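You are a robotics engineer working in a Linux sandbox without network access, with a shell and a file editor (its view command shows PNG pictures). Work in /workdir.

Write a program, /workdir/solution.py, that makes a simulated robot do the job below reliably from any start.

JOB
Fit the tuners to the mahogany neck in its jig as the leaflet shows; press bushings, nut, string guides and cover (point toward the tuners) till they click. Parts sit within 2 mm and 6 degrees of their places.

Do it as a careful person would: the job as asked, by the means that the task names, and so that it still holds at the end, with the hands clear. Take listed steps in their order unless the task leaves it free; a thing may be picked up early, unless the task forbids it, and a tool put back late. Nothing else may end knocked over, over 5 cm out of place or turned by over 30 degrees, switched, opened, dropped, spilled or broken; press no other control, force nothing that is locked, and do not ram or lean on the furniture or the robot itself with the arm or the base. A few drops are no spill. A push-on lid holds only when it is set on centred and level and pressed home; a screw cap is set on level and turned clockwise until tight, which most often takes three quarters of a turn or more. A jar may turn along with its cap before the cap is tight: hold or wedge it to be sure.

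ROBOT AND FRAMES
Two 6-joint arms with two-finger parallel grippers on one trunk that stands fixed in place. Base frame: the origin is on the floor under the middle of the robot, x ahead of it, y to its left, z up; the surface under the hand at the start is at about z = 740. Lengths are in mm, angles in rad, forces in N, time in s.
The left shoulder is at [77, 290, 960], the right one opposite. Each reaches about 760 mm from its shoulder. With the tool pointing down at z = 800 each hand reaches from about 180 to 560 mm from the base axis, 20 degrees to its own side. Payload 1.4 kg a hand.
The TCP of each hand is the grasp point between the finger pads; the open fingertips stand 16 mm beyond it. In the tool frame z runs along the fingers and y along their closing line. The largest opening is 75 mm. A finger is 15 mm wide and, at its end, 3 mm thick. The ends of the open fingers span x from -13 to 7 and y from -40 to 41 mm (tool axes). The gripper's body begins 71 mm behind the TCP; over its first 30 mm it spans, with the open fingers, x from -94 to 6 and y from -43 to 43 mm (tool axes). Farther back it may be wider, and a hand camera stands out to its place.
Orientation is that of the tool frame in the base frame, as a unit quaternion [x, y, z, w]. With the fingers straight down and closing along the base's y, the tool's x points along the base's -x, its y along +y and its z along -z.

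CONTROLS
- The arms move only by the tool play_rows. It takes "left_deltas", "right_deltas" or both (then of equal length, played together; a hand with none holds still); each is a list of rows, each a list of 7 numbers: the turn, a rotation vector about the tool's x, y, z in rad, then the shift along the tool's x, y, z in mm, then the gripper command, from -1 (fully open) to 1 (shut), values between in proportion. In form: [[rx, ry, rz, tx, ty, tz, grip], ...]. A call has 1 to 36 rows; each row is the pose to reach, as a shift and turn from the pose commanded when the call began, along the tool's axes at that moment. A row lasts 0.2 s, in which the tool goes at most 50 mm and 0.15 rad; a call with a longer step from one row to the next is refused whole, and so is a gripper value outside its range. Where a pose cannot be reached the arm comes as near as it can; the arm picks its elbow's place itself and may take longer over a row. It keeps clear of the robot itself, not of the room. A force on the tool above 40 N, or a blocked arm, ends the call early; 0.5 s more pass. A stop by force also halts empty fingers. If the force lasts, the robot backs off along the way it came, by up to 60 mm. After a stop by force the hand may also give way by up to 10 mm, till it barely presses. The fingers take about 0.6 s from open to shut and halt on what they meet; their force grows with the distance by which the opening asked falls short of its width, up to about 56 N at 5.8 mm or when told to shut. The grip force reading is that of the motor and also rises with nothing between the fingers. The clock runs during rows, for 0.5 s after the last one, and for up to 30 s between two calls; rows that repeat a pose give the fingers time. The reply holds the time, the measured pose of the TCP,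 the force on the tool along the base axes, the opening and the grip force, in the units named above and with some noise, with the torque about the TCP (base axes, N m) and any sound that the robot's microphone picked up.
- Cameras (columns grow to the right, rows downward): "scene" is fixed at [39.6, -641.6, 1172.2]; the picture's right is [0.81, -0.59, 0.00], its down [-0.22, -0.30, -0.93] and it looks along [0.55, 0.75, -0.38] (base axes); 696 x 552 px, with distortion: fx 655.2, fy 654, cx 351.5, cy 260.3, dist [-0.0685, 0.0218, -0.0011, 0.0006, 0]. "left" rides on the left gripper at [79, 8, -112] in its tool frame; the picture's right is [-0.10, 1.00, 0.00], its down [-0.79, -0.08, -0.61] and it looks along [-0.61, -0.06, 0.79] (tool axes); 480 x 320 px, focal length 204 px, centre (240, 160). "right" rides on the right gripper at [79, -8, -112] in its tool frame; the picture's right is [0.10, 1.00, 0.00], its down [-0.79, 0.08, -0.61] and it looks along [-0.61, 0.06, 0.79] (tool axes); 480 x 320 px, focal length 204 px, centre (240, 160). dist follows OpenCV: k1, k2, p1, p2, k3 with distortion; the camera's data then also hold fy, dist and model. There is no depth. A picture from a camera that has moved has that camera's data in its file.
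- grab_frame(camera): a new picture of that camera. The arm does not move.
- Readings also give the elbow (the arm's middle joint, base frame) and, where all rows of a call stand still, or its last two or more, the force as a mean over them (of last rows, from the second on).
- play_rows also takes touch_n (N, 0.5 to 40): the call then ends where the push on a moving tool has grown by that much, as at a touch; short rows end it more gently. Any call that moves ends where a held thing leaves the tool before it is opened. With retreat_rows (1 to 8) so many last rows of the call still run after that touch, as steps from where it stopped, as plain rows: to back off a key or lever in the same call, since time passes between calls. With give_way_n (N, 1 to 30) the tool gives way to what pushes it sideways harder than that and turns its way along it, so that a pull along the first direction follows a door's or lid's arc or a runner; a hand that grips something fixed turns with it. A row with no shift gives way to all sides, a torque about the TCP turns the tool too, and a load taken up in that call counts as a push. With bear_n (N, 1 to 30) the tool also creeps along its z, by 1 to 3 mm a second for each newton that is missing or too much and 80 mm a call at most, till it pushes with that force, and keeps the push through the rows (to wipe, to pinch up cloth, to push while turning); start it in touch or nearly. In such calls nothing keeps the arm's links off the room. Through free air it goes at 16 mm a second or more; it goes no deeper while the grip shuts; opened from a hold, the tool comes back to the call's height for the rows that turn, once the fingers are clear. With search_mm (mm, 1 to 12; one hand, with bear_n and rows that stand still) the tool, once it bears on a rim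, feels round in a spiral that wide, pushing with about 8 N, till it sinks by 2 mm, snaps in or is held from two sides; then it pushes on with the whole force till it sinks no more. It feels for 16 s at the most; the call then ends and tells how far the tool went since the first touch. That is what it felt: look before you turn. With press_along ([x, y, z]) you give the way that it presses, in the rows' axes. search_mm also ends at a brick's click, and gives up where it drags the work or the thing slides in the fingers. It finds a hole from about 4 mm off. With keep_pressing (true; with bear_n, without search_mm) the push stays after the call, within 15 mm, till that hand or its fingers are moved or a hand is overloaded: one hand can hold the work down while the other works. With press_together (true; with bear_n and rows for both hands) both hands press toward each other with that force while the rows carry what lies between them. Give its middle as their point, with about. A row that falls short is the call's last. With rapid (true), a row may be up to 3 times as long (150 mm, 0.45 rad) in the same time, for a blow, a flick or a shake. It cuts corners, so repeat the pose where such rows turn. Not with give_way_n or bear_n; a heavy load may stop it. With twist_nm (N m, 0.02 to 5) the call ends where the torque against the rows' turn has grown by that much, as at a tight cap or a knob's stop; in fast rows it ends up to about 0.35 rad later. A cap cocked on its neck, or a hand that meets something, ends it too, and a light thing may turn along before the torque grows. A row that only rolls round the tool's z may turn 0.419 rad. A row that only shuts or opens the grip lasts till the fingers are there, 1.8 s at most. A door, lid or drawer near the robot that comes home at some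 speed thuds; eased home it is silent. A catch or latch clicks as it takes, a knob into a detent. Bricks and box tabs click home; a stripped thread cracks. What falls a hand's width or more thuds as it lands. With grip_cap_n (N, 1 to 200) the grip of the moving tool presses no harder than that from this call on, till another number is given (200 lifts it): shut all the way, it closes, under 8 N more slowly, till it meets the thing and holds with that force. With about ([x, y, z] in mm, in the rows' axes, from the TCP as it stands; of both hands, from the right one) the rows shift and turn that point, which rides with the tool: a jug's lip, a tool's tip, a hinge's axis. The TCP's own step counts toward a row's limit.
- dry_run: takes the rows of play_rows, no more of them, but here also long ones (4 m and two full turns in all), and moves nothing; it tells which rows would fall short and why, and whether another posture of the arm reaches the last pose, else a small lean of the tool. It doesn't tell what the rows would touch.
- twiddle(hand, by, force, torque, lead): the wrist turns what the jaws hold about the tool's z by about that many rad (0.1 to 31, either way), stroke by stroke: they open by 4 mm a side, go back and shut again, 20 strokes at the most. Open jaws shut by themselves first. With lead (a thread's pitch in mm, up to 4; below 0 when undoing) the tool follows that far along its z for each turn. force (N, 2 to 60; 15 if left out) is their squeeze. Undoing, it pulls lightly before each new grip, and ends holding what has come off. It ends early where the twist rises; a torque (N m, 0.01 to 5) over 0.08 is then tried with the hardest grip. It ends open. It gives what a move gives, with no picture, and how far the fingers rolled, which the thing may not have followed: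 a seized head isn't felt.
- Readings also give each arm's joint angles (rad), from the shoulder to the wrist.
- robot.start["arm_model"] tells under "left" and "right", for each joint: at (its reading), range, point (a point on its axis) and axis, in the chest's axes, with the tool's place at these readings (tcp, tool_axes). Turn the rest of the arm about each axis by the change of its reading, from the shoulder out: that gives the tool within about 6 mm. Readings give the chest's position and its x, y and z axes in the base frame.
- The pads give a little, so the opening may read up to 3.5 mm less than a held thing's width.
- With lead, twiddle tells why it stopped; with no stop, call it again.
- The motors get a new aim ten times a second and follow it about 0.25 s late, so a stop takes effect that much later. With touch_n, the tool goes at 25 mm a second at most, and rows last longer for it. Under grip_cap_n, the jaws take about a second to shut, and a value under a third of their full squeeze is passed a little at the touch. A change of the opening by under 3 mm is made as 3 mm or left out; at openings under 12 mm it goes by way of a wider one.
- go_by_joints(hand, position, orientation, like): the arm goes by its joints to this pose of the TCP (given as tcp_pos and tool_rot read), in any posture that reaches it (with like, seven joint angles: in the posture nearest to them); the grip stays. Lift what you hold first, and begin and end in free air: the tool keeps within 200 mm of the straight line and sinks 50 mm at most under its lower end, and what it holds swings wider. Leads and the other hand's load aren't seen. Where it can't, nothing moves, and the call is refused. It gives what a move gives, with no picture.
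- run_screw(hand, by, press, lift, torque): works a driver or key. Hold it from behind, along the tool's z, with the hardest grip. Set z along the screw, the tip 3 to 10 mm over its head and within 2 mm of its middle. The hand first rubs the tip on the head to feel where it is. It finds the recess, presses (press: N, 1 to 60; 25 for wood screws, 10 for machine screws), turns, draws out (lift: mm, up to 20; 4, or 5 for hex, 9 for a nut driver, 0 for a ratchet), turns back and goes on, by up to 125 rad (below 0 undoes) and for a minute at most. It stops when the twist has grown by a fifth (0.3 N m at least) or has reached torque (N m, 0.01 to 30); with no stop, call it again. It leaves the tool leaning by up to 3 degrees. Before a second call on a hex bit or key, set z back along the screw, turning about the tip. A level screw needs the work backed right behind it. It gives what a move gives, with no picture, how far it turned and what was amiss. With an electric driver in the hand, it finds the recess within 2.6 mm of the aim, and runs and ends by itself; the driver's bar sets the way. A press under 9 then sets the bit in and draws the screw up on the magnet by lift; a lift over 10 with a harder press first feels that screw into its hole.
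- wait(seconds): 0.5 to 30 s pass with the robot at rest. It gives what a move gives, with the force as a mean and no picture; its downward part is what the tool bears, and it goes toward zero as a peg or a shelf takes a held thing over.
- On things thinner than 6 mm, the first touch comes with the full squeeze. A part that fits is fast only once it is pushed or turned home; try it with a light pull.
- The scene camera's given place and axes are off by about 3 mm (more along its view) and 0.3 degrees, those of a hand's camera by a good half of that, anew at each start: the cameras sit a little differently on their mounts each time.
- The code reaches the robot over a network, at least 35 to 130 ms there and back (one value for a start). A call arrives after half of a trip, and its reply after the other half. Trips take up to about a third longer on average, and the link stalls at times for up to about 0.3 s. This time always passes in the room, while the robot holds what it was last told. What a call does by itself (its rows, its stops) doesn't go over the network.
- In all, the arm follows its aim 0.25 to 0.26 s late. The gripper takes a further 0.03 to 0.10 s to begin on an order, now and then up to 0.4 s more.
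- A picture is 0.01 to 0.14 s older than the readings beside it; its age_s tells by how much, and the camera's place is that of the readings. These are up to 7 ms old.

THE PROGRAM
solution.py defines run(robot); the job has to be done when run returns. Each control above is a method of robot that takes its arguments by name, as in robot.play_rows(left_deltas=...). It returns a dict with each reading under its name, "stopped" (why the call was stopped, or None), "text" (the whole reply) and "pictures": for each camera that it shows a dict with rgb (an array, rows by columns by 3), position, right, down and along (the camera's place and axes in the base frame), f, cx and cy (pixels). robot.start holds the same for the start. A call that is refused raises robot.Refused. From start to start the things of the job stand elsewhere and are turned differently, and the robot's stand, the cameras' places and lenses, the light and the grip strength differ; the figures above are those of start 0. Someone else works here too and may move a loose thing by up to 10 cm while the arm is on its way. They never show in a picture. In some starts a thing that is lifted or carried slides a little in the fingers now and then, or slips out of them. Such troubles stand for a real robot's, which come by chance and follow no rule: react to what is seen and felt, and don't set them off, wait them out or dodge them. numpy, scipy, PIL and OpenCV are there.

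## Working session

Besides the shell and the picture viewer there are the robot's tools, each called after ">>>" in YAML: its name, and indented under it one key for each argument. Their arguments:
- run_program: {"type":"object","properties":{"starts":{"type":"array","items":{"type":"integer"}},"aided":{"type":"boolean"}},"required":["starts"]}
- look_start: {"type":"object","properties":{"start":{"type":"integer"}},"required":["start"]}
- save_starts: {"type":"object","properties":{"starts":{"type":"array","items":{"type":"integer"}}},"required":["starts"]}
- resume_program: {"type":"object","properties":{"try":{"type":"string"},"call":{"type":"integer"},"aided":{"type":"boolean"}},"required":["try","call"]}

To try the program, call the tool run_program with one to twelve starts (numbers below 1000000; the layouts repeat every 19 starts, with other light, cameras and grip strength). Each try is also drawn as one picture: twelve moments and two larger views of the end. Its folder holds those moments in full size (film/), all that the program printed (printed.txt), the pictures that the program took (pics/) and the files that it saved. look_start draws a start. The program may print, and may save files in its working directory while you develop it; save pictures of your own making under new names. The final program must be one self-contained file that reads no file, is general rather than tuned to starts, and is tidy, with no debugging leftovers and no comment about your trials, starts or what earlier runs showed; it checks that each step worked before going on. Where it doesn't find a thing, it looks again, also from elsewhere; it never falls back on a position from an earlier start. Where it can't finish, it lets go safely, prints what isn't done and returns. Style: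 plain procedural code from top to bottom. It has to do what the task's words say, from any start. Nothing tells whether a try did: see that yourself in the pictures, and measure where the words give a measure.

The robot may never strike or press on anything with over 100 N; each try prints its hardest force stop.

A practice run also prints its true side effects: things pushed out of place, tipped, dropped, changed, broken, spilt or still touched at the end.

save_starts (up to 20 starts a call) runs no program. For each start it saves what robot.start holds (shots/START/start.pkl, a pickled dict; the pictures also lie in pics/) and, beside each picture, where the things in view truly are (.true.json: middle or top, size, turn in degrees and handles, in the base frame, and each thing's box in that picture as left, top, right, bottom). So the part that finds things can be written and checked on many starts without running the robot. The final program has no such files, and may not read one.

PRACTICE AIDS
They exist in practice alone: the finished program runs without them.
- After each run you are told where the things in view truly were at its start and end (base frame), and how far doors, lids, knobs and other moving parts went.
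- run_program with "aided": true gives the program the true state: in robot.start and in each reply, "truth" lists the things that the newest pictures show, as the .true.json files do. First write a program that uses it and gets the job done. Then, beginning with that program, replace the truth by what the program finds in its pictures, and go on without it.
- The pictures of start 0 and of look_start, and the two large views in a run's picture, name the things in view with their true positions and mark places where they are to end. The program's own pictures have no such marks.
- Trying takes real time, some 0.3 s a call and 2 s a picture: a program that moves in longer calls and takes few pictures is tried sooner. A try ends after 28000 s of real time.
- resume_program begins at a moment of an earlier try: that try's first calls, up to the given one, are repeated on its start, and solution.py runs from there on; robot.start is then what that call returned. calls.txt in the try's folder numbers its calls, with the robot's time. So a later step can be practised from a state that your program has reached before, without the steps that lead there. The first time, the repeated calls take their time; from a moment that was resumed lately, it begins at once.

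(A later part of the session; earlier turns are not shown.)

```bash
cd /workdir && wc -l src/*.py && ls runs | tail -12 && grep -n "^def " src/*.py | awk -F: '{printf "%s:%s:%s\n",$1,$2,$3}' | sed 's/src\///' | cut -c1-130
```

```text
   230 src/a_base.py
   135 src/b_views.py
   198 src/c_bench.py
   463 src/d_parts.py
   324 src/e_motion.py
   165 src/f_survey.py
   286 src/g_plan.py
   387 src/h_handle.py
    46 src/i_job.py
   182 src/j_neck.py
   127 src/k_fit.py
   102 src/z_run.py
  2645 total
054_start13
055_start13
055_start2
055_start3
055_start9
056_start13
057_start13
058_start13
059_start13
059_start2
059_start3
059_start9
a_base.py:35:def turn(vector)
a_base.py:39:def turn_of(matrix)
a_base.py:43:def pose(rotation=np.eye(3), position=(0, 0, 0))
a_base.py:50:def inverse(frame)
a_base.py:54:def apply(frame, points)
a_base.py:58:def shifted(frame, shift)
a_base.py:62:def twisted(frame, twist, centre=None)
a_base.py:69:def twist_between(start, end)
a_base.py:73:def length(vectors)
a_base.py:77:def unit(vectors)
a_base.py:81:def pointing_down(yaw=0.0, pitch=0.0, roll=0.0)
a_base.py:95:def joint_angles(hand, tool)
a_base.py:116:def joint_axes(hand, angles)
a_base.py:141:def error_modes(hand, reading, angles, slack)
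a_base.py:156:def true_camera(hand, reading, angles, slack)
a_base.py:162:def tool_pose(hand)
a_base.py:167:def reading_for(hand, tool)
a_base.py:178:def loosen(hand, amount)
a_base.py:188:def call(control, **arguments)
a_base.py:196:def take_readings(reply)
a_base.py:209:def forget()
a_base.py:215:def begin(robot)
b_views.py:17:def project(camera, points)
b_views.py:23:def rays(camera, pixels)
b_views.py:28:def on_level(camera, pixels, height)
b_views.py:34:def sample(image, pixels, how=cv2.INTER_LINEAR)
b_views.py:42:def edge_geometry(camera, points, tangents)
b_views.py:53:def best_peaks(strength, merit, steps)
b_views.py:64:def fill(image, pixels, value)
b_views.py:70:def silhouette(camera, points)
b_views.py:78:def robot_mask(hand, camera)
b_views.py:93:def snap(hand)
b_views.py:111:def fit_fingers(hand, shots)
c_bench.py:26:def outline_marks(body, surface, corners, spacing, closed=True)
c_bench.py:37:def rectangle(x, y, wide, long, height)
c_bench.py:41:def circle(x, y, radius, height, count)
c_bench.py:46:def bench_marks()
c_bench.py:51:def neck_half_width(y)
c_bench.py:55:def neck_marks()
c_bench.py:70:def expect_body(name, frame, spread, pivot=(0, 0, 0))
c_bench.py:77:def disturb(name, spread, pivot=(0, 0, 0), riders=())
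c_bench.py:86:def match_marks(view, camera, points, tangents, marks, reach)
c_bench.py:102:def locate(view, widest)
c_bench.py:158:def look(hand, widest=9.0)
c_bench.py:163:def nest_in(view)
c_bench.py:173:def anchor(view)
c_bench.py:189:def expect_bench()
d_parts.py:10:def sphere_directions(count)
d_parts.py:19:def solid(material, outline, levels, frame=np.eye(4))
d_parts.py:30:def turned_solid(material, levels, frame=np.eye(4))
d_parts.py:34:def rounded(wide, long, radius)
d_parts.py:40:def block(material, x, y, wide, long, bottom, top)
d_parts.py:44:def hidden(solids, points, sights)
d_parts.py:54:def shape(solids, anchors, spacing, **facts)
d_parts.py:96:def with_up(up)
d_parts.py:102:def attitudes(resting, leaning, yaws)
d_parts.py:110:def tipped(degrees, toward=(0,))
d_parts.py:114:def tuner_shape(side)
d_parts.py:127:def part_shapes()
d_parts.py:163:def ground_blocks()
d_parts.py:185:def map_ground()
d_parts.py:192:def ground_at(points, ground=None)
d_parts.py:197:def evidence(view)
d_parts.py:232:def choose(weights, count)
d_parts.py:241:def sights_of(model, frames, view)
d_parts.py:247:def visible_skin(model, frames, view, count)
d_parts.py:259:def visible_edges(model, frames, view, count)
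d_parts.py:270:def unhidden(view, points, pixels)
d_parts.py:276:def resting_lift(model, frames)
d_parts.py:282:def resolution(view, point)
d_parts.py:286:def in_sight(view, point, margin=0.0)
d_parts.py:293:def rough_poses(model, views, spot, anchor, count)
d_parts.py:328:def edge_errors(model, frames, view, reach, count=72)
d_parts.py:344:def refine(model, views, frames, prior, twists=0.0, rests=True, reaches=(3.0, 2.2, 1.5, 1.0, 0.8))
d_parts.py:378:def appraise(model, views, frames)
d_parts.py:396:def views_on(views, spot, count=3)
d_parts.py:402:def new_part(kind, frame, **facts)
d_parts.py:407:def identify(kinds, views, spot, material)
d_parts.py:424:def spots_of(views, material, size, least, area)
d_parts.py:438:def middle_of(part)
d_parts.py:442:def distance_to(part, point)
d_parts.py:447:def find_parts(views, area, known)
e_motion.py:16:def other(hand)
e_motion.py:20:def reach_cost(hand, tools)
e_motion.py:29:def body_cost(tools, openings=25.0, margin=0.0)
e_motion.py:38:def with_lag(hand, reading, angles, lag)
e_motion.py:45:def relax(hand)
e_motion.py:51:def command_of(hand)
e_motion.py:61:def rows_for(hand, start, commands)
e_motion.py:70:def play(hand, rows, **options)
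e_motion.py:88:def check_grip(hand)
e_motion.py:97:def friction_band(angles)
e_motion.py:103:def follow(hand, readings, **options)
e_motion.py:121:def jacobian(hand, point)
e_motion.py:129:def nudge(hand, tool, point, stiffness, pace=3.0)
e_motion.py:161:def press(hand, point, peaks)
e_motion.py:183:def bear(hand, load)
e_motion.py:191:def straight(start, end, pace)
e_motion.py:197:def glide(hand, tool, pace=20.0, **options)
e_motion.py:207:def miss_of(hand, tool, point=12 * Z)
e_motion.py:212:def settle(hand, tool, across, along, tries, point=12 * Z, pace=3.0, lever=0.0)
e_motion.py:225:def clear_height()
e_motion.py:231:def rise(hand)
e_motion.py:238:def above(hand, tool, height)
e_motion.py:247:def sweep(hand, tool, pace=30.0)
e_motion.py:270:def park(hand)
e_motion.py:276:def travel(hand, tool, slack=10.0)
e_motion.py:289:def can_reach(hand, tools)
e_motion.py:303:def set_fingers(hand, width, **options)
e_motion.py:309:def viewpoint(hand, target, distance, yaw=None, steepness=18 * DEG)
f_survey.py:5:def view_of(hand, target, distance, **options)
f_survey.py:13:def nest_sides_found(view)
f_survey.py:20:def find_nest(hand, first)
f_survey.py:43:def measure_fingers(hand)
f_survey.py:57:def neck_pattern()
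f_survey.py:70:def neck_signs(view)
f_survey.py:78:def find_neck(views, centre, shifts, turns)
f_survey.py:97:def survey()
f_survey.py:115:def overview(targets, distance, widest=9.0)
f_survey.py:129:def recount(views, area)
f_survey.py:143:def loose_parts(kind)
f_survey.py:147:def take_stock(kind)
g_plan.py:5:def gripper_points()
g_plan.py:24:def grip_choices(kind, holds)
g_plan.py:44:def righting_costs(kind, tools, openings)
g_plan.py:53:def part_grips()
g_plan.py:67:def map_obstacles(ignored=None)
g_plan.py:82:def clash_cost(tools, openings, obstacles=None, stroke=OPENING)
g_plan.py:100:def tilt_cost(tools)
g_plan.py:106:def pose_cost(hand, tools, openings, stroke=OPENING)
g_plan.py:120:def table_cost(tools, openings)
g_plan.py:128:def handiest(tools, openings, costs, count)
g_plan.py:136:def upright_spin(frame)
g_plan.py:143:def spun(frame, angles)
g_plan.py:147:def equal_goals(kind, goal)
g_plan.py:153:def unspun(tools)
g_plan.py:158:def finishing_costs(hand, kind, goal)
g_plan.py:166:def pick_costs(hand, part)
g_plan.py:175:def free_spots(kind, hands, near, count=5)
g_plan.py:199:def rested(kind, rotations, spot)
g_plan.py:207:def releases(kind, rest, slack, tools, openings, grip_costs)
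g_plan.py:220:def onward_costs(kind, rest, places, finishing)
g_plan.py:231:def staging(hand, kind, tools, openings, grip_costs, goal, finishing)
g_plan.py:248:def plan_move(part, goal, detour)
g_plan.py:266:def pressing_poses(top)
g_plan.py:274:def plan_drag(part)
h_handle.py:5:def landmarks_in(cameras)
h_handle.py:13:def close_views(spot, radius, count=2, hands=HANDS)
h_handle.py:45:def look_closer(part)
h_handle.py:62:def inspect(part)
h_handle.py:75:def refit(kind, views, frame, modes, steps=np.zeros((0, 6)))
h_handle.py:89:def star(*sizes)
h_handle.py:95:def is_there(seen)
h_handle.py:99:def measure(kind, goal, rise, count)
h_handle.py:110:def slot_signs(frame, view)
h_handle.py:126:def find_nut_top(nut, views)
h_handle.py:140:def approach_of(tool)
h_handle.py:145:def squeezed(kind, frame, grip)
h_handle.py:155:def feasible_move(part, goal, detour)
h_handle.py:170:def drag(part)
h_handle.py:189:def pick(part, move, goal)
h_handle.py:217:def see_held(hand)
h_handle.py:236:def hover(hand, frame, height)
h_handle.py:244:def hold_over(hand, goals, height)
h_handle.py:257:def bring(hand, frame, across, along, tries)
h_handle.py:265:def bear_down(hand, frame, height)
h_handle.py:270:def lower_into(hand, goal, rim, floor)
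h_handle.py:302:def let_go(hand)
h_handle.py:312:def set_aside(hand)
h_handle.py:332:def fetch(kind, goal)
h_handle.py:356:def sits_well(frame, goal, round_part, across, low, high, lean)
h_handle.py:362:def enter(kind, frame)
h_handle.py:369:def found_in_place(kind, goal, rise)
h_handle.py:379:def confirm(part, goal, rise, *limits)
i_job.py:9:def tuner_place(x, y)
i_job.py:13:def part_at(kind, goal)
i_job.py:18:def seat_tuner(x, y)
i_job.py:31:def seat_tuners()
j_neck.py:9:def neck_grip(start, goal)
j_neck.py:23:def neck_goal(lift=0.0)
j_neck.py:27:def neck_offsets(goal)
j_neck.py:33:def neck_is_down(across=1.3)
j_neck.py:39:def neck_is_on_posts()
j_neck.py:44:def see_neck()
j_neck.py:62:def see_carried_neck(hands, doubt=1.0)
j_neck.py:78:def steer_neck(frame)
j_neck.py:83:def grasp_neck()
j_neck.py:106:def release_neck(frame)
j_neck.py:117:def carry_neck(frame, pace)
j_neck.py:123:def carry_neck_over(frame)
j_neck.py:131:def put_neck_down()
j_neck.py:143:def lower_neck()
j_neck.py:164:def mount_neck()
k_fit.py:5:def note_neck_in_place()
k_fit.py:15:def on_neck(x, y, z)
k_fit.py:29:def press_home(part)
k_fit.py:59:def jolt()
k_fit.py:65:def slide_into_slot(hand, goal)
k_fit.py:83:def insert(kind, place)
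k_fit.py:101:def fit_part(kind, place)
k_fit.py:123:def drop_covered_marks(part)
z_run.py:5:def free_hands()
z_run.py:20:def see_jig()
z_run.py:35:def accomplish(task, kind, step, *details)
z_run.py:55:def check_neck()
z_run.py:63:def withdraw()
z_run.py:88:def run(robot)
z_run.py:93:def work()
```

```bash
cd /workdir && cat src/k_fit.py src/z_run.py
```

```text
# ---------------------------------------------------------------- the push fits

def note_neck_in_place():
    """Drops the landmarks that the neck now hides, and takes the tuners to stand in its holes."""
    S.marks = S.marks[(S.marks[:, 16] != list(BODY_STATE).index("jig")) | (S.marks[:, 2] <= 760)]
    for part in S.parts:
        if part.fitted:
            x, y = min(POSTS, key=lambda post: length(part.frame[:2, 3] - on_neck(*post, 0)[:2, 3]))
            part.frame[:2, 3] = on_neck(x, y, 0)[:2, 3]
    S.clicks = 0


def on_neck(x, y, z):
    return S.body["neck"] @ pose(position=(x, y, z))


# For each push fit: how far above home the part first meets its place, how far above home it is let go
# (0 if it is pressed home while held), the height of the face to press on, and the fingers' opening for that.
FITS = {"bushing": Record(rim=18.2, release=4.5, face=9.0, opening=9.0),
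        "nut": Record(rim=5.7, release=1.2, face=9.5, opening=0.0),
        "cover": Record(rim=6.1, release=2.2, face=8.9, opening=0.0),
        "guide": Record(rim=6.4, release=0.0, face=15.7, opening=0.0)}
RIDGE = 2.9  # so far above home the nut stands on the ridge before its slot
FORCES = (14, 20, 25, 29, 33)


def press_home(part):
    """Presses on a part that stands in its place, with the hand turned otherwise than in earlier attempts."""
    fit, local = FITS[part.kind], inverse(S.body["neck"]) @ part.frame
    map_obstacles(part)
    tools, tips = pressing_poses((part.frame @ [0, 0, fit.face, 1])[:3])
    costs = {hand: pose_cost(hand, tools, fit.opening, 0) - 0.5 * (hand == S.active) for hand in HANDS}
    for hand, tool in part.failed:
        costs[hand] += 1.5 * np.exp(-(length(tools[:, :3, 0] - tool[:3, 0]) / 0.6) ** 2)
    hand = min(HANDS, key=lambda each: costs[each].min())
    tool, edge = tools[costs[hand].argmin()], tips[costs[hand].argmin()]
    part.failed.append((hand, tool))
    note("pressplan", hand=hand, cost=costs[hand].min(), yaw=costs[hand].argmin() // 8 * 10, pitch=costs[hand].argmin() % 8 * 5 + 5)
    S.arm[hand].grip = 1 - 25 / 37.5
    travel(hand, shifted(tool, 24 * Z))
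    set_fingers(hand, fit.opening)
    settle(hand, shifted(tool, 12 * Z), 1.5, 2, 3, edge, pace=5)
    look(hand)
    tool = shifted(tool, (S.body["neck"] @ local - part.frame)[:3, 3])
    for _ in range(3):
        settle(hand, shifted(tool, 3.5 * Z), 0.7, 1.5, 4, edge)
        settle(hand, tool, 0, 0, 1, edge)
        if length(miss_of(hand, tool, edge)[:2]) < 1.1:
            break
    note("touch", part=part, miss=miss_of(hand, tool, edge))
    press(hand, edge, FORCES)
    glide(hand, shifted(tool, 22 * Z), 6)
    set_fingers(hand, 25)
    jolt()


def jolt():
    """Allows that a press has shifted the neck and the jig a little."""
    for name in ("neck", "jig"):
        disturb(name, [0, 0, 0.001, 0.4, 0.4, 0], 240 * Y)


def slide_into_slot(hand, goal):
    """Lands the held nut on the ridge and slides it against the end of the fingerboard, where it drops into its slot."""
    along = S.body["neck"][:3, 1]
    for tap in range(12):
        aim = twisted(goal, np.r_[0, 0, 0.5 * DEG * np.sqrt(tap) * np.sin(2.4 * tap), 0, 0, 0])
        if tap and tap % 4 == 0:
            bring(hand, shifted(goal, (RIDGE + 9) * Z - 2.3 * along), 2, 2, 2)
            see_held(hand)
        bring(hand, shifted(aim, (RIDGE + 2) * Z - 2.3 * along), 0.8, 1.0, 4)
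        landed = bear_down(hand, shifted(aim, -2.3 * along), RIDGE - 3.5)[2]
        for push, drop in ((1, 1), (1.5, 3), (0.3, 3)):
            off = bear_down(hand, shifted(aim, push * along), landed - drop)
            note("slide", landed=landed, off=off + push * along, swing=twist_between(goal, tool_pose(hand) @ S.arm[hand].held.frame)[:3] / DEG)
        if off[2] < min(landed - 1.2, RIDGE - 0.3) or off[2] < RIDGE - 2.2 or S.clicks > 0:
            return
    raise Setback("the nut won't go into its slot")


def insert(kind, place):
    """Brings a loose part to its place on the neck and lets it go there, pressed home if the grip allows."""
    fit = FITS[kind]
    hand = fetch(kind, shifted(on_neck(*place), fit.release * Z))
    goal = hold_over(hand, equal_goals(kind, shifted(on_neck(*place), fit.release * Z)), fit.rim - fit.release + 7)
    goal = pose(goal[:3, :3], on_neck(*place)[:3, 3])
    if kind == "nut":
        slide_into_slot(hand, goal)
        bring(hand, shifted(goal, fit.release * Z), 3, 1.5, 2)
    else:
        lower_into(hand, goal, fit.rim, fit.release)
    if not fit.release and S.clicks < 1:
        note("inhand", part=Record(kind=kind, frame=tool_pose(hand) @ S.arm[hand].held.frame))
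        press(hand, (S.arm[hand].held.frame @ [0, 0, fit.face / 2, 1])[:3], FORCES)
    jolt()
    return let_go(hand)


def fit_part(kind, place):
    """Puts a part in its place on the neck and presses it until it clicks.

    A part that has clicked is fast in the neck and is not touched again.
    """
    if S.clicks < 1:
        part = found_in_place(kind, on_neck(*place), 3.5) or insert(kind, place)
    for attempt in range(6):
        if S.clicks < 1 and attempt % 2 == 0:
            confirm(part, on_neck(*place), 3.0, 2.2, -1.5, 4.5, 10 * DEG)
        if S.clicks < 1:
            part.fitted = False
            press_home(part)
    if S.clicks < 1:
        part.lodged, part.failed = True, []
        raise Setback(f"the {kind} doesn't click")
    part = enter(kind, on_neck(*place))
    part.fitted = True
    drop_covered_marks(part)
    S.clicks = 0


def drop_covered_marks(part):
    """Drops the neck's landmarks under a fitted part."""
    hull = apply(inverse(S.body["neck"]) @ part.frame, S.shapes[part.kind].hull)[:, :2]
    covered = np.all((S.marks[:, :2] > hull.min(0) - 1.5) & (S.marks[:, :2] < hull.max(0) + 1.5), 1)
    S.marks = S.marks[~(covered & (S.marks[:, 16] == list(BODY_STATE).index("neck")))]


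# ---------------------------------------------------------------- the job

def free_hands():
    """Leaves both hands open and up, setting down what they still hold."""
    for hand, arm in S.arm.items():
        if arm.held and arm.held.kind == "neck":
            put_neck_down()
        elif arm.held:
            rise(hand)
            set_aside(hand)
        if arm.load:
            bear(hand, 0.0)
        if arm.grip > 0.6:
            set_fingers(hand, 22)
        rise(hand)


def see_jig():
    """Finds the jig again, which may have been dragged a little; what stands in it has gone along."""
    before = S.body["jig"]
    for _ in range(3):
        known = S.body["jig"]
        disturb("jig", [0, 0, 0.02, 6, 6, 0], 240 * Y, ["neck"] if neck_is_on_posts() else [])
        overview(apply(known, np.outer([-50, 30, 490], Y))[:, :2], 250, 30.0)
        note("jig", moved=twist_between(known, S.body["jig"]))
        if length(twist_between(known, S.body["jig"])[3:]) < 3:
            break
    for part in S.parts:
        if part.fitted or part.lodged:
            part.frame = S.body["jig"] @ inverse(before) @ part.frame


def accomplish(task, kind, step, *details):
    """Takes a step of the job, which needs a loose part of this kind, and takes it afresh after each setback."""
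    outer = S.setbacks
    for S.setbacks in range(14):
        try:
            free_hands()
            if S.setbacks and S.neck_known:
                see_jig()
            take_stock(kind)
            step(*details)
            S.setbacks = outer
            for arm in S.arm.values():
                arm.refused = []
            return
        except (Setback, S.robot.Refused) as trouble:
            print(f"{task}: {trouble}")
            note("setback", trouble=str(trouble))
    raise Defeat


def check_neck():
    """Sets the neck straight again if the pressing has shifted it."""
    see_neck()
    note("final", off=list(neck_offsets(neck_goal())))
    if not neck_is_down(1.8):
        mount_neck()


def withdraw():
    """Takes the hands away from the work; what can't be set down in good order is lowered until it touches."""
    for hand, arm in S.arm.items():
        try:
            free_hands()
        except (Setback, S.robot.Refused):
            pass
        try:
            if arm.held:
                arm.held, arm.load = None, 0.0
                glide(hand, shifted(tool_pose(hand), (TABLE + 10 - tool_pose(hand)[2, 3]) * Z), 5, touch_n=6)
                set_fingers(hand, arm.width + 12)
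            park(hand)
        except (Setback, S.robot.Refused) as trouble:
            print(f"The {hand} hand stays where it is: {trouble}")


# The steps in the leaflet's order: name, kind of loose part, function, and the function's arguments.
STEPS = [("finding the things", None, survey), ("the tuners", None, seat_tuners), ("the neck", None, mount_neck),
         *((f"bushing {k + 1}", "bushing", fit_part, "bushing", (x, y, 8.1)) for k, (x, y) in enumerate(POSTS)),
         ("the nut", "nut", fit_part, "nut", (0, 103.55, 20.3)), ("the cover", "cover", fit_part, "cover", (0, 74, 7.9)),
         *((f"string guide {k + 1}", "guide", fit_part, "guide", (x, y, 7.6)) for k, (x, y) in enumerate(GUIDE_HOLES)),
         ("the last check of the neck", None, check_neck)]


def run(robot):
    begin(robot)
    work()


def work():
    try:
        for step in STEPS[S.done:]:
            accomplish(*step)
            S.done += 1
            checkpoint(step[0])
        print("All parts are fitted.")
    except Defeat:
        print("Not done:", ", ".join(step[0] for step in STEPS[S.done:]))
    withdraw()
```

```bash
cd /workdir && cat src/h_handle.py
```

```text
# ---------------------------------------------------------------- looking closely

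def landmarks_in(cameras):
    """Roughly how many landmarks each of these cameras would have near by in its picture."""
    frames = np.array([S.body[name] for name in BODY_STATE])[S.marks[::6, 16].astype(int)]
    local = apply(inverse(cameras), apply(frames, S.marks[::6, None, :3])[:, 0])
    x, y, depth = np.moveaxis(local, -1, 0)
    return np.sum((abs(x) < 1.1 * depth) & (y > -0.75 * depth) & (y < 0.2 * depth) & (depth < 300), 1)


def close_views(spot, radius, count=2, hands=HANDS):
    """Looks at a spot from near by, each time from another side."""
    choices = np.array([(yaw, pitch, distance) for yaw in np.arange(0, 360, 20) * DEG
                        for pitch in np.array([-10, 8, 22, 34]) * DEG for distance in (115, 135, 160, 190, 230) if distance > 3.5 * radius])
    rotations = np.array([pointing_down(yaw, pitch) for yaw, pitch, _ in choices])
    sights = rotations @ [-np.sin(0.24), 0, np.cos(0.24)]
    line = spot - sights[:, None] * np.arange(12, 90, 3.0)[:, None]
    over_shelf = spot + S.origin + sights * (SHELF[2] - spot[2]) / sights[:, 2:]
    blocked = 4 * np.any(ground_at(line) > line[..., 2] - 3, 1) + 12 * np.all(abs(over_shelf[:, :2]) < SHELF[:2] + radius / 2, 1)
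    tools, costs = {}, {}
    for hand in hands:
        tools[hand] = pose(rotations, spot - sights * choices[:, 2:] - rotations @ S.arm[hand].mount[:3, 3])
        costs[hand] = (0.4 * reach_cost(hand, tools[hand]) + body_cost(tools[hand], S.arm[hand].width, 10) + choices[:, 2] / 50 + blocked
                       + 2 * abs(choices[:, 1] - 0.4) + clash_cost(shifted(tools[hand], -14 * Z), S.arm[hand].width)
                       + 3 * np.exp(-landmarks_in(tools[hand] @ S.arm[hand].mount) / 10))
    views = []
    for _ in range(count + 3):
        hand = min(hands, key=lambda each: costs[each].min() - 1.0 * (each == S.active))
        k = costs[hand].argmin()
        if len(views) == count or costs[hand][k] == np.inf:
            break
        for each in hands:
            costs[each] += 3 * np.exp(-(length(sights - sights[k]) / 0.55) ** 2)
        costs[hand][k] = np.inf
        if can_reach(hand, [tools[hand][k]]):
            travel(hand, tools[hand][k], np.inf)
            views.append(look(hand))
    if not views:
        raise Setback("no camera gets near")
    return views


def look_closer(part):
    """Replaces a loose part by what close views show there; gives the nearest such part, or None, and the views."""
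    map_obstacles()
    model, spot = S.shapes[part.kind], middle_of(part)
    part.inspected = True
    views = close_views(apply(part.frame, model.hull).mean(0), model.radius)
    S.parts.remove(part)
    area = [(spot[k] - model.radius - 8, spot[k] + model.radius + 8) for k in (0, 1)]
    found = find_parts(views, area, S.parts)
    S.parts += found
    note("inspect", views=views, part=part, found=found)
    nearest = min(found, key=lambda each: length(middle_of(each) - spot), default=None)
    if nearest:
        nearest.inspected, nearest.tries, nearest.failed = True, part.tries, part.failed
    return nearest, views


def inspect(part):
    """Makes sure of a loose part's pose before it is gripped."""
    seen, views = look_closer(part)
    if seen is None or seen.kind != part.kind:
        S.missed_at = middle_of(part)
        raise Setback(f"the {part.kind} isn't where it was")
    if seen.kind == "nut":
        find_nut_top(seen, views)
    if not S.shapes[seen.kind].spins:
        seen.frame = upright_spin(seen.frame)
    return seen


def refit(kind, views, frame, modes, steps=np.zeros((0, 6))):
    """Fits a part near an expected pose, starting from that pose and from these twists of it.

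    The modes are the twists by which the pose may be off.
    """
    model = S.shapes[kind]
    prior, hub = inverse(modes.T @ modes), apply(frame, np.array([model.weight], float))[0]
    twists = np.vstack([np.zeros(6), steps])
    frames = refine(model, views, np.array([twisted(frame, twist, hub) for twist in twists]), prior, twists, False, (2.0, 1.4, 1.0, 0.8))
    score, colour, edges = appraise(model, views, frames)
    k = np.argmax(score - 0.012 * abs(score.max()) * np.sqrt(np.sum(twists @ prior * twists, 1)))
    return Record(kind=kind, frame=frames[k], score=score[k], colour=colour[k], edges=edges[k])


def star(*sizes):
    """Twists of these sizes along each of the six axes, either way."""
    steps = np.vstack([np.diag(size) for size in sizes])
    return np.vstack([steps, -steps])[np.tile(steps.any(1), 2)]


def is_there(seen):
    return seen.colour + 2 * seen.edges > 0.45 and seen.edges > 0.12 and seen.colour > -0.15


def measure(kind, goal, rise, count):
    """How a part sits that should be at a goal, or up to so far above it; None if it isn't to be seen there."""
    model = S.shapes[kind]
    map_obstacles()
    views = close_views(apply(goal, model.hull).mean(0), model.radius, count)
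    steps = np.vstack([star([0.2, 0.2, 0, 1.5, 1.5, 0]) + np.r_[np.zeros(5), lift] for lift in (0, rise)] + [np.r_[np.zeros(5), rise / 2]])
    seen = refit(kind, views, goal, np.diag([0.1, 0.1, 0.1, 2, 2, 3]), steps)
    note("measure", views=views, part=seen, off=twist_between(goal, seen.frame))
    return seen.frame if is_there(seen) and seen.edges > 0.21 and seen.colour + 2 * seen.edges > 0.85 else None


def slot_signs(frame, view):
    """How much darker a nut in this pose is where its string slots would be than between them; negative if no darker."""
    sight = unit(apply(inverse(frame), view.camera[None, :3, 3])[0] - [0, 0, 9.5])
    bands = [(np.linspace((0, -1.7, 9.5), (0, 1.7, 9.5), 8), sight[2]),
             (np.linspace((0, 2.25, 8.1), (0, 2.25, 9.9), 8) * [1, np.sign(sight[1]), 1], abs(sight[1]))]
    places = np.linspace(-1, 1, 5)[:, None, None] + np.arange(-17.5, 18, 3.5)[:, None] + np.linspace(-0.6, 0.6, 5)
    signs = 0.0
    for band, facing in bands:
        pixels = project(view.camera, (band + places[..., None, None] * X) @ frame[:3, :3].T + frame[:3, 3])[0]
        if facing > 0.2 and not sample(view.mask, pixels, cv2.INTER_NEAREST).any():
            light = sample(view.rgb.mean(2), pixels, cv2.INTER_CUBIC)
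            light = light.mean(3).min(2) / light.max()
            signs += facing * (np.mean(light[:, 1::2] - (light[:, :-1:2] + light[:, 2::2]) / 2, 1).max() - 0.05)
    return signs


def find_nut_top(nut, views):
    """Settles which long edge of the nut is its top, with more views if these leave it in doubt."""
    flipped = nut.frame @ pose(turn(np.pi * X), 9.5 * Z)
    lead = sum(slot_signs(nut.frame, view) - slot_signs(flipped, view) for view in views)
    note("slots", lead=lead)
    if abs(lead) < 0.12:
        lead += sum(slot_signs(nut.frame, view) - slot_signs(flipped, view) for view in close_views(middle_of(nut), 22, 5))
        note("slots", lead=lead)
    if lead < 0:
        nut.frame = flipped


# ---------------------------------------------------------------- picking up and setting down

def approach_of(tool):
    """The way up that keeps a part between the open fingers."""
    return unit(Z - tool[:3, 1] * tool[2, 1])


def squeezed(kind, frame, grip):
    """A part's pose in the tool frame once the pads have lined it up as the grip intends."""
    closing = grip[:3, 1]
    wanted = frame[:3, :3].T @ Y
    closing = unit(wanted * [1, 1, 0]) if kind not in ("nut", "cover") else closing
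    centre = apply(frame, grip[None, :3, 3] + 12 * grip[:3, 2])[0]
    frame = twisted(frame, np.r_[np.cross(frame[:3, :3] @ closing, Y), 0, 0, 0], centre)
    return shifted(frame, Y * (inverse(grip)[1, 3] - frame[1, 3]))


def feasible_move(part, goal, detour):
    """The best move for a part among those that the robot says it can make, or None."""
    map_obstacles(part)
    for _ in range(8):
        move = plan_move(part, goal, detour)
        if move.cost == np.inf:
            break
        tool = part.frame @ move.grip
        part.failed.append((move.hand, tool))
        set_fingers(move.hand, move.width + OPENING)
        if can_reach(move.hand, [shifted(tool, 25 * approach_of(tool)), tool]):
            return move
    return None


def drag(part):
    """Bears lightly on a part that the fingers can't get round, and drags it into the open."""
    cost, hand, tool, tip, way = plan_drag(part)
    if cost == np.inf:
        raise Setback(f"no arm gets at the {part.kind}")
    note("drag", cost=cost, hand=hand, way=way, part=part)
    set_fingers(hand, 0)
    travel(hand, shifted(tool, 20 * Z))
    look(hand)
    for height in (10, 4, 0):
        settle(hand, shifted(tool, height * Z), 1.2, 1.2, 3, tip)
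    bear(hand, -3.0)
    glide(hand, shifted(tool_pose(hand), way + 4 * unit(way)), 3)
    bear(hand, 0.0)
    glide(hand, shifted(tool, way + 25 * Z), 8)
    set_fingers(hand, 25)
    part.frame, part.failed = shifted(part.frame, 0.7 * way), []


def pick(part, move, goal):
    hand, arm = move.hand, S.arm[move.hand]
    tool = part.frame @ move.grip
    way, height = approach_of(tool), 28 if part.kind.endswith("tuner") or part.lodged else 17
    travel(hand, shifted(tool, (height + 4) * way))
    settle(hand, shifted(tool, height * way), 2.5, 3, 2, pace=6)
    view = look(hand)
    seen = refit(part.kind, [view], part.frame, np.diag([0.01, 0.01, 0.02, 1, 1, 0.1]), star([0, 0, 0, 2, 2, 0]))
    note("before", view=view, part=seen, change=twist_between(part.frame, seen.frame))
    part.lodged = False
    if not is_there(seen):
        raise Setback(f"the {part.kind} isn't where it was")
    tool = seen.frame @ move.grip
    settle(hand, shifted(tool, (height - 7) * way), 1.5, 3, 3, pace=5)
    for _ in range(3):
        settle(hand, shifted(tool, 4 * way), 1.3, 2, 3, pace=5)
        if settle(hand, tool, 1.7, 0.8, 3):
            break
    set_fingers(hand, 0)
    reached = tool_pose(hand)
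    note("shut", miss=twist_between(tool, reached), width=arm.width)
    frame = squeezed(part.kind, inverse(reached) @ seen.frame, move.grip)
    arm.held = Record(kind=part.kind, frame=frame, width=move.width, source=reached, goal=goal)
    check_grip(hand)
    S.parts.remove(part)
    glide(hand, shifted(reached, 25 * way), 8)


def see_held(hand):
    """Corrects where the held part sits in the fingers: it mostly creeps a little, and now and then it slides."""
    view, held, tool = look(hand), S.arm[hand].held, tool_pose(hand)
    frame = tool @ held.frame
    hub, (x, y, z) = apply(frame, np.array([S.shapes[held.kind].weight], float))[0], tool[:3, :3].T
    swing = np.r_[y, np.cross(y, hub - tool[:3, 3] - 12 * z)]
    spin = np.r_[frame[:3, 2], np.cross(frame[:3, 2], hub - frame[:3, 3])] * held.kind.endswith("tuner")
    modes = np.array([swing, spin, np.r_[0, 0, 0, x], np.r_[0, 0, 0, z]])
    crept, slid = (refit(held.kind, [view], frame, np.vstack([modes * sizes, np.diag([0.008] * 3 + [0.25] * 3)]),
                         np.vstack([modes * sizes * share for share in (-1.5, -0.7, 0.7, 1.5)]))
                   for sizes in np.array([[0.012, 0.06, 0.8, 0.8], [0.2, 0.15, 3, 3]])[..., None])
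    seen = slid if slid.edges > max(crept.edges + 0.15, 0.36) and slid.score > crept.score else crept
    note("held", view=view, part=seen, change=twist_between(frame, seen.frame), slid=seen is slid, other=(round(crept.edges, 2), round(slid.edges, 2)))
    if seen.edges > 0.27 and is_there(seen):
        held.frame = inverse(tool) @ seen.frame
        if seen is slid and seen.frame[:3, 2] @ frame[:3, 2] < np.cos(5 * DEG):
            raise Setback(f"the {held.kind} has slid in the fingers")


def hover(hand, frame, height):
    """Brings the held part so high over a pose, and looks how it sits in the fingers."""
    tool = frame @ inverse(S.arm[hand].held.frame)
    travel(hand, shifted(tool, (height + 6) * Z))
    settle(hand, shifted(tool, height * Z), 2, 2, 2, pace=6)
    see_held(hand)


def hold_over(hand, goals, height):
    """Brings the held part over the handiest of these goals, and gives that goal."""
    held = S.arm[hand].held
    map_obstacles()
    tools = goals @ inverse(held.frame)
    costs = np.min([pose_cost(hand, shifted(tools, lift * Z), held.width + OPENING) + 2 * lift for lift in (0.5, 1.5, 3)], 0)
    for k in np.argsort(costs)[:4]:
        if costs[k] < np.inf and can_reach(hand, [shifted(tools[k], height * Z), tools[k]]):
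            hover(hand, goals[k], height)
            return goals[k]
    raise Setback(f"the {held.kind} can't be brought to its place in this grip")


def bring(hand, frame, across, along, tries):
    """Nudges the held part to a pose, minding its foot most; gives how far the foot is then off."""
    held = S.arm[hand].held
    tool, foot = frame @ inverse(held.frame), held.frame[:3, 3]
    settle(hand, tool, across, along, tries, foot, lever=S.shapes[held.kind].lever)
    return -miss_of(hand, tool, foot)


def bear_down(hand, frame, height):
    """Nudges the held part once toward this height over a pose; gives how far from that pose its foot then is."""
    return bring(hand, shifted(frame, height * Z), 0, 0, 1) + height * Z


def lower_into(hand, goal, rim, floor):
    """Lowers the held part into a recess, from its rim down to a floor, both so far above a goal.

    As long as it lands on the rim, it is lifted and tried where the recess is then likeliest to be,
    given that the camera tells least about distances along its line of sight.
    """
    sight = unit(goal[:3, 3] - (tool_pose(hand) @ S.arm[hand].mount)[:3, 3])
    strays = np.mgrid[-7:7.1:0.25, -7:7.1:0.25, :1].reshape(3, -1).T
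    odds = (2 + length(strays - 0.5 * sight * [1, 1, 0]) ** 2 - 0.8 * (strays @ sight - 0.5 * sight[:2] @ sight[:2]) ** 2) ** -2
    landings, depth = [rim - 0.4], min(3.2, 0.55 * (rim - floor))
    for tap in range(28):
        stray, level = strays[odds.argmax()], np.clip(np.median(landings) + 0.4, rim, rim + 1.5)
        aim = twisted(goal, np.r_[0, 0, 0.5 * DEG * np.sqrt(tap) * np.sin(1.7 * tap), stray])
        if tap and tap % 7 == 0:
            bring(hand, shifted(goal, (rim + 7) * Z), 2, 2, 2)
            see_held(hand)
        over = bring(hand, shifted(aim, (level + 1.8) * Z), 0.7, 1.0, 4) + (level + 1.8) * Z
        off = over if over[2] < level - depth else bear_down(hand, aim, level - 5)
        if off[2] > level + 0.4:
            off = bear_down(hand, aim, level - 5)
        note("tap", aim=stray, over=over, off=off)
        if off[2] < level - 1.2:
            off = bear_down(hand, shifted(aim, off * [1, 1, 0]), max(level - 6, floor - 1))
            note("sink", z=off[2])
        if (off[2] < level - depth and bring(hand, shifted(goal, floor * Z), 3, 1.5, 3)[2] < 3.8) or S.clicks > 0:
            return
        landings.append(max(off[2], rim - 1.5))
        for touched in [stray, *np.linspace(stray + over, stray + off, 3) * [1, 1, 0]]:
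            odds *= 1 - (0.9 if off[2] < level - depth else 0.27) * np.exp(-(length(strays - touched) / 1.1) ** 2)
    raise Setback(f"the {S.arm[hand].held.kind} won't go into its place")


def let_go(hand):
    """Opens the fingers a little and lifts them clear."""
    arm, tool = S.arm[hand], tool_pose(hand)
    held, arm.held = arm.held, None
    S.parts.append(new_part(held.kind, tool @ held.frame, edges=1.0))
    set_fingers(hand, max(held.width + OPENING, 13))
    glide(hand, shifted(tool, 30 * approach_of(tool)), 6)
    return S.parts[-1]


def set_aside(hand):
    """Sets the held part down where it can be gripped afresh, or else where it was taken from."""
    held = S.arm[hand].held
    map_obstacles()
    finishing = {each: finishing_costs(each, held.kind, held.goal) for each in HANDS}
    for _ in range(4):
        _, tool, cost = staging(hand, held.kind, inverse(held.frame)[None], np.array([held.width + OPENING]), np.zeros(1), held.goal, finishing)
        if cost < np.inf and can_reach(hand, [shifted(tool, 12 * Z), tool]):
            frame = tool @ held.frame
            break
    else:
        frame = held.source @ held.frame
        frame = shifted(frame, np.clip(resting_lift(S.shapes[held.kind], frame), 0, 3) * Z)
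    hover(hand, frame, 12)
    bring(hand, shifted(frame, 4 * Z), 2, 1.5, 2)
    bring(hand, shifted(frame, -0.3 * Z), 2.5, 0.8, 2)
    note("aside", off=twist_between(frame, tool_pose(hand) @ held.frame), part=Record(kind=held.kind, frame=frame))
    return let_go(hand)


def fetch(kind, goal):
    """Gets a loose part of this kind into a hand, in a grip that serves to bring it to the goal."""
    if not loose_parts(kind):
        raise Setback(f"no loose {kind} is in sight")
    part = min(loose_parts(kind), key=lambda each: (length(middle_of(each) - goal[:3, 3]) + 300 * each.tries
                                                    + 600 * (each.edges < 0.3) - 1e4 * each.lodged))
    for detour in (3.5, 5, 7, 10, 14, 20):
        part.tries += 1
        part = part if part.lodged else inspect(part)
        move, stuck = feasible_move(part, goal, detour), part.lodged
        note("plan", move=move)
        if move is None and stuck:
            part.lodged = False
            raise Setback(f"the {kind} is stuck where no arm gets at it")
        if move is None:
            drag(part)
            continue
        pick(part, move, goal)
        if move.direct and not stuck:
            return move.hand
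        part = set_aside(move.hand)
    raise Setback(f"the {kind} won't come to hand")


def sits_well(frame, goal, round_part, across, low, high, lean):
    """Whether a pose is so near a goal: sideways, in height and in its turn."""
    off = twist_between(goal, frame)
    return length(off[3:5]) < across and low < off[5] < high and length(off[:2]) < lean and (round_part or abs(off[2]) < lean)


def enter(kind, frame):
    """Lists a part at this pose, in the stead of whatever was thought to be there."""
    part = new_part(kind, frame, edges=1.0)
    S.parts = [each for each in S.parts if (each.fitted and each.kind != kind) or distance_to(part, middle_of(each)) > 2.5] + [part]
    return part


def found_in_place(kind, goal, rise):
    """After a setback: the part that has come to stand at a goal all the same, or None."""
    if not S.setbacks or any(part.lodged for part in S.parts):
        return None
    frame = measure(kind, goal, rise, 2)
    if frame is None or not sits_well(frame, goal, not S.shapes[kind].spins, 2.5, -2, rise, 9 * DEG):
        return None
    return enter(kind, frame)


def confirm(part, goal, rise, *limits):
    """Looks whether a part is in its place, and once more if it doesn't seem so; if not, it counts as loose again."""
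    for count in (2, 4):
        frame = measure(part.kind, goal, rise, count)
        part.fitted = frame is not None and sits_well(frame, goal, not S.shapes[part.kind].spins, *limits)
        part.frame, part.lodged = part.frame if frame is None else frame, frame is not None and not part.fitted
        if part.fitted:
            return
    raise Setback(f"the {part.kind} doesn't sit in its place")
```

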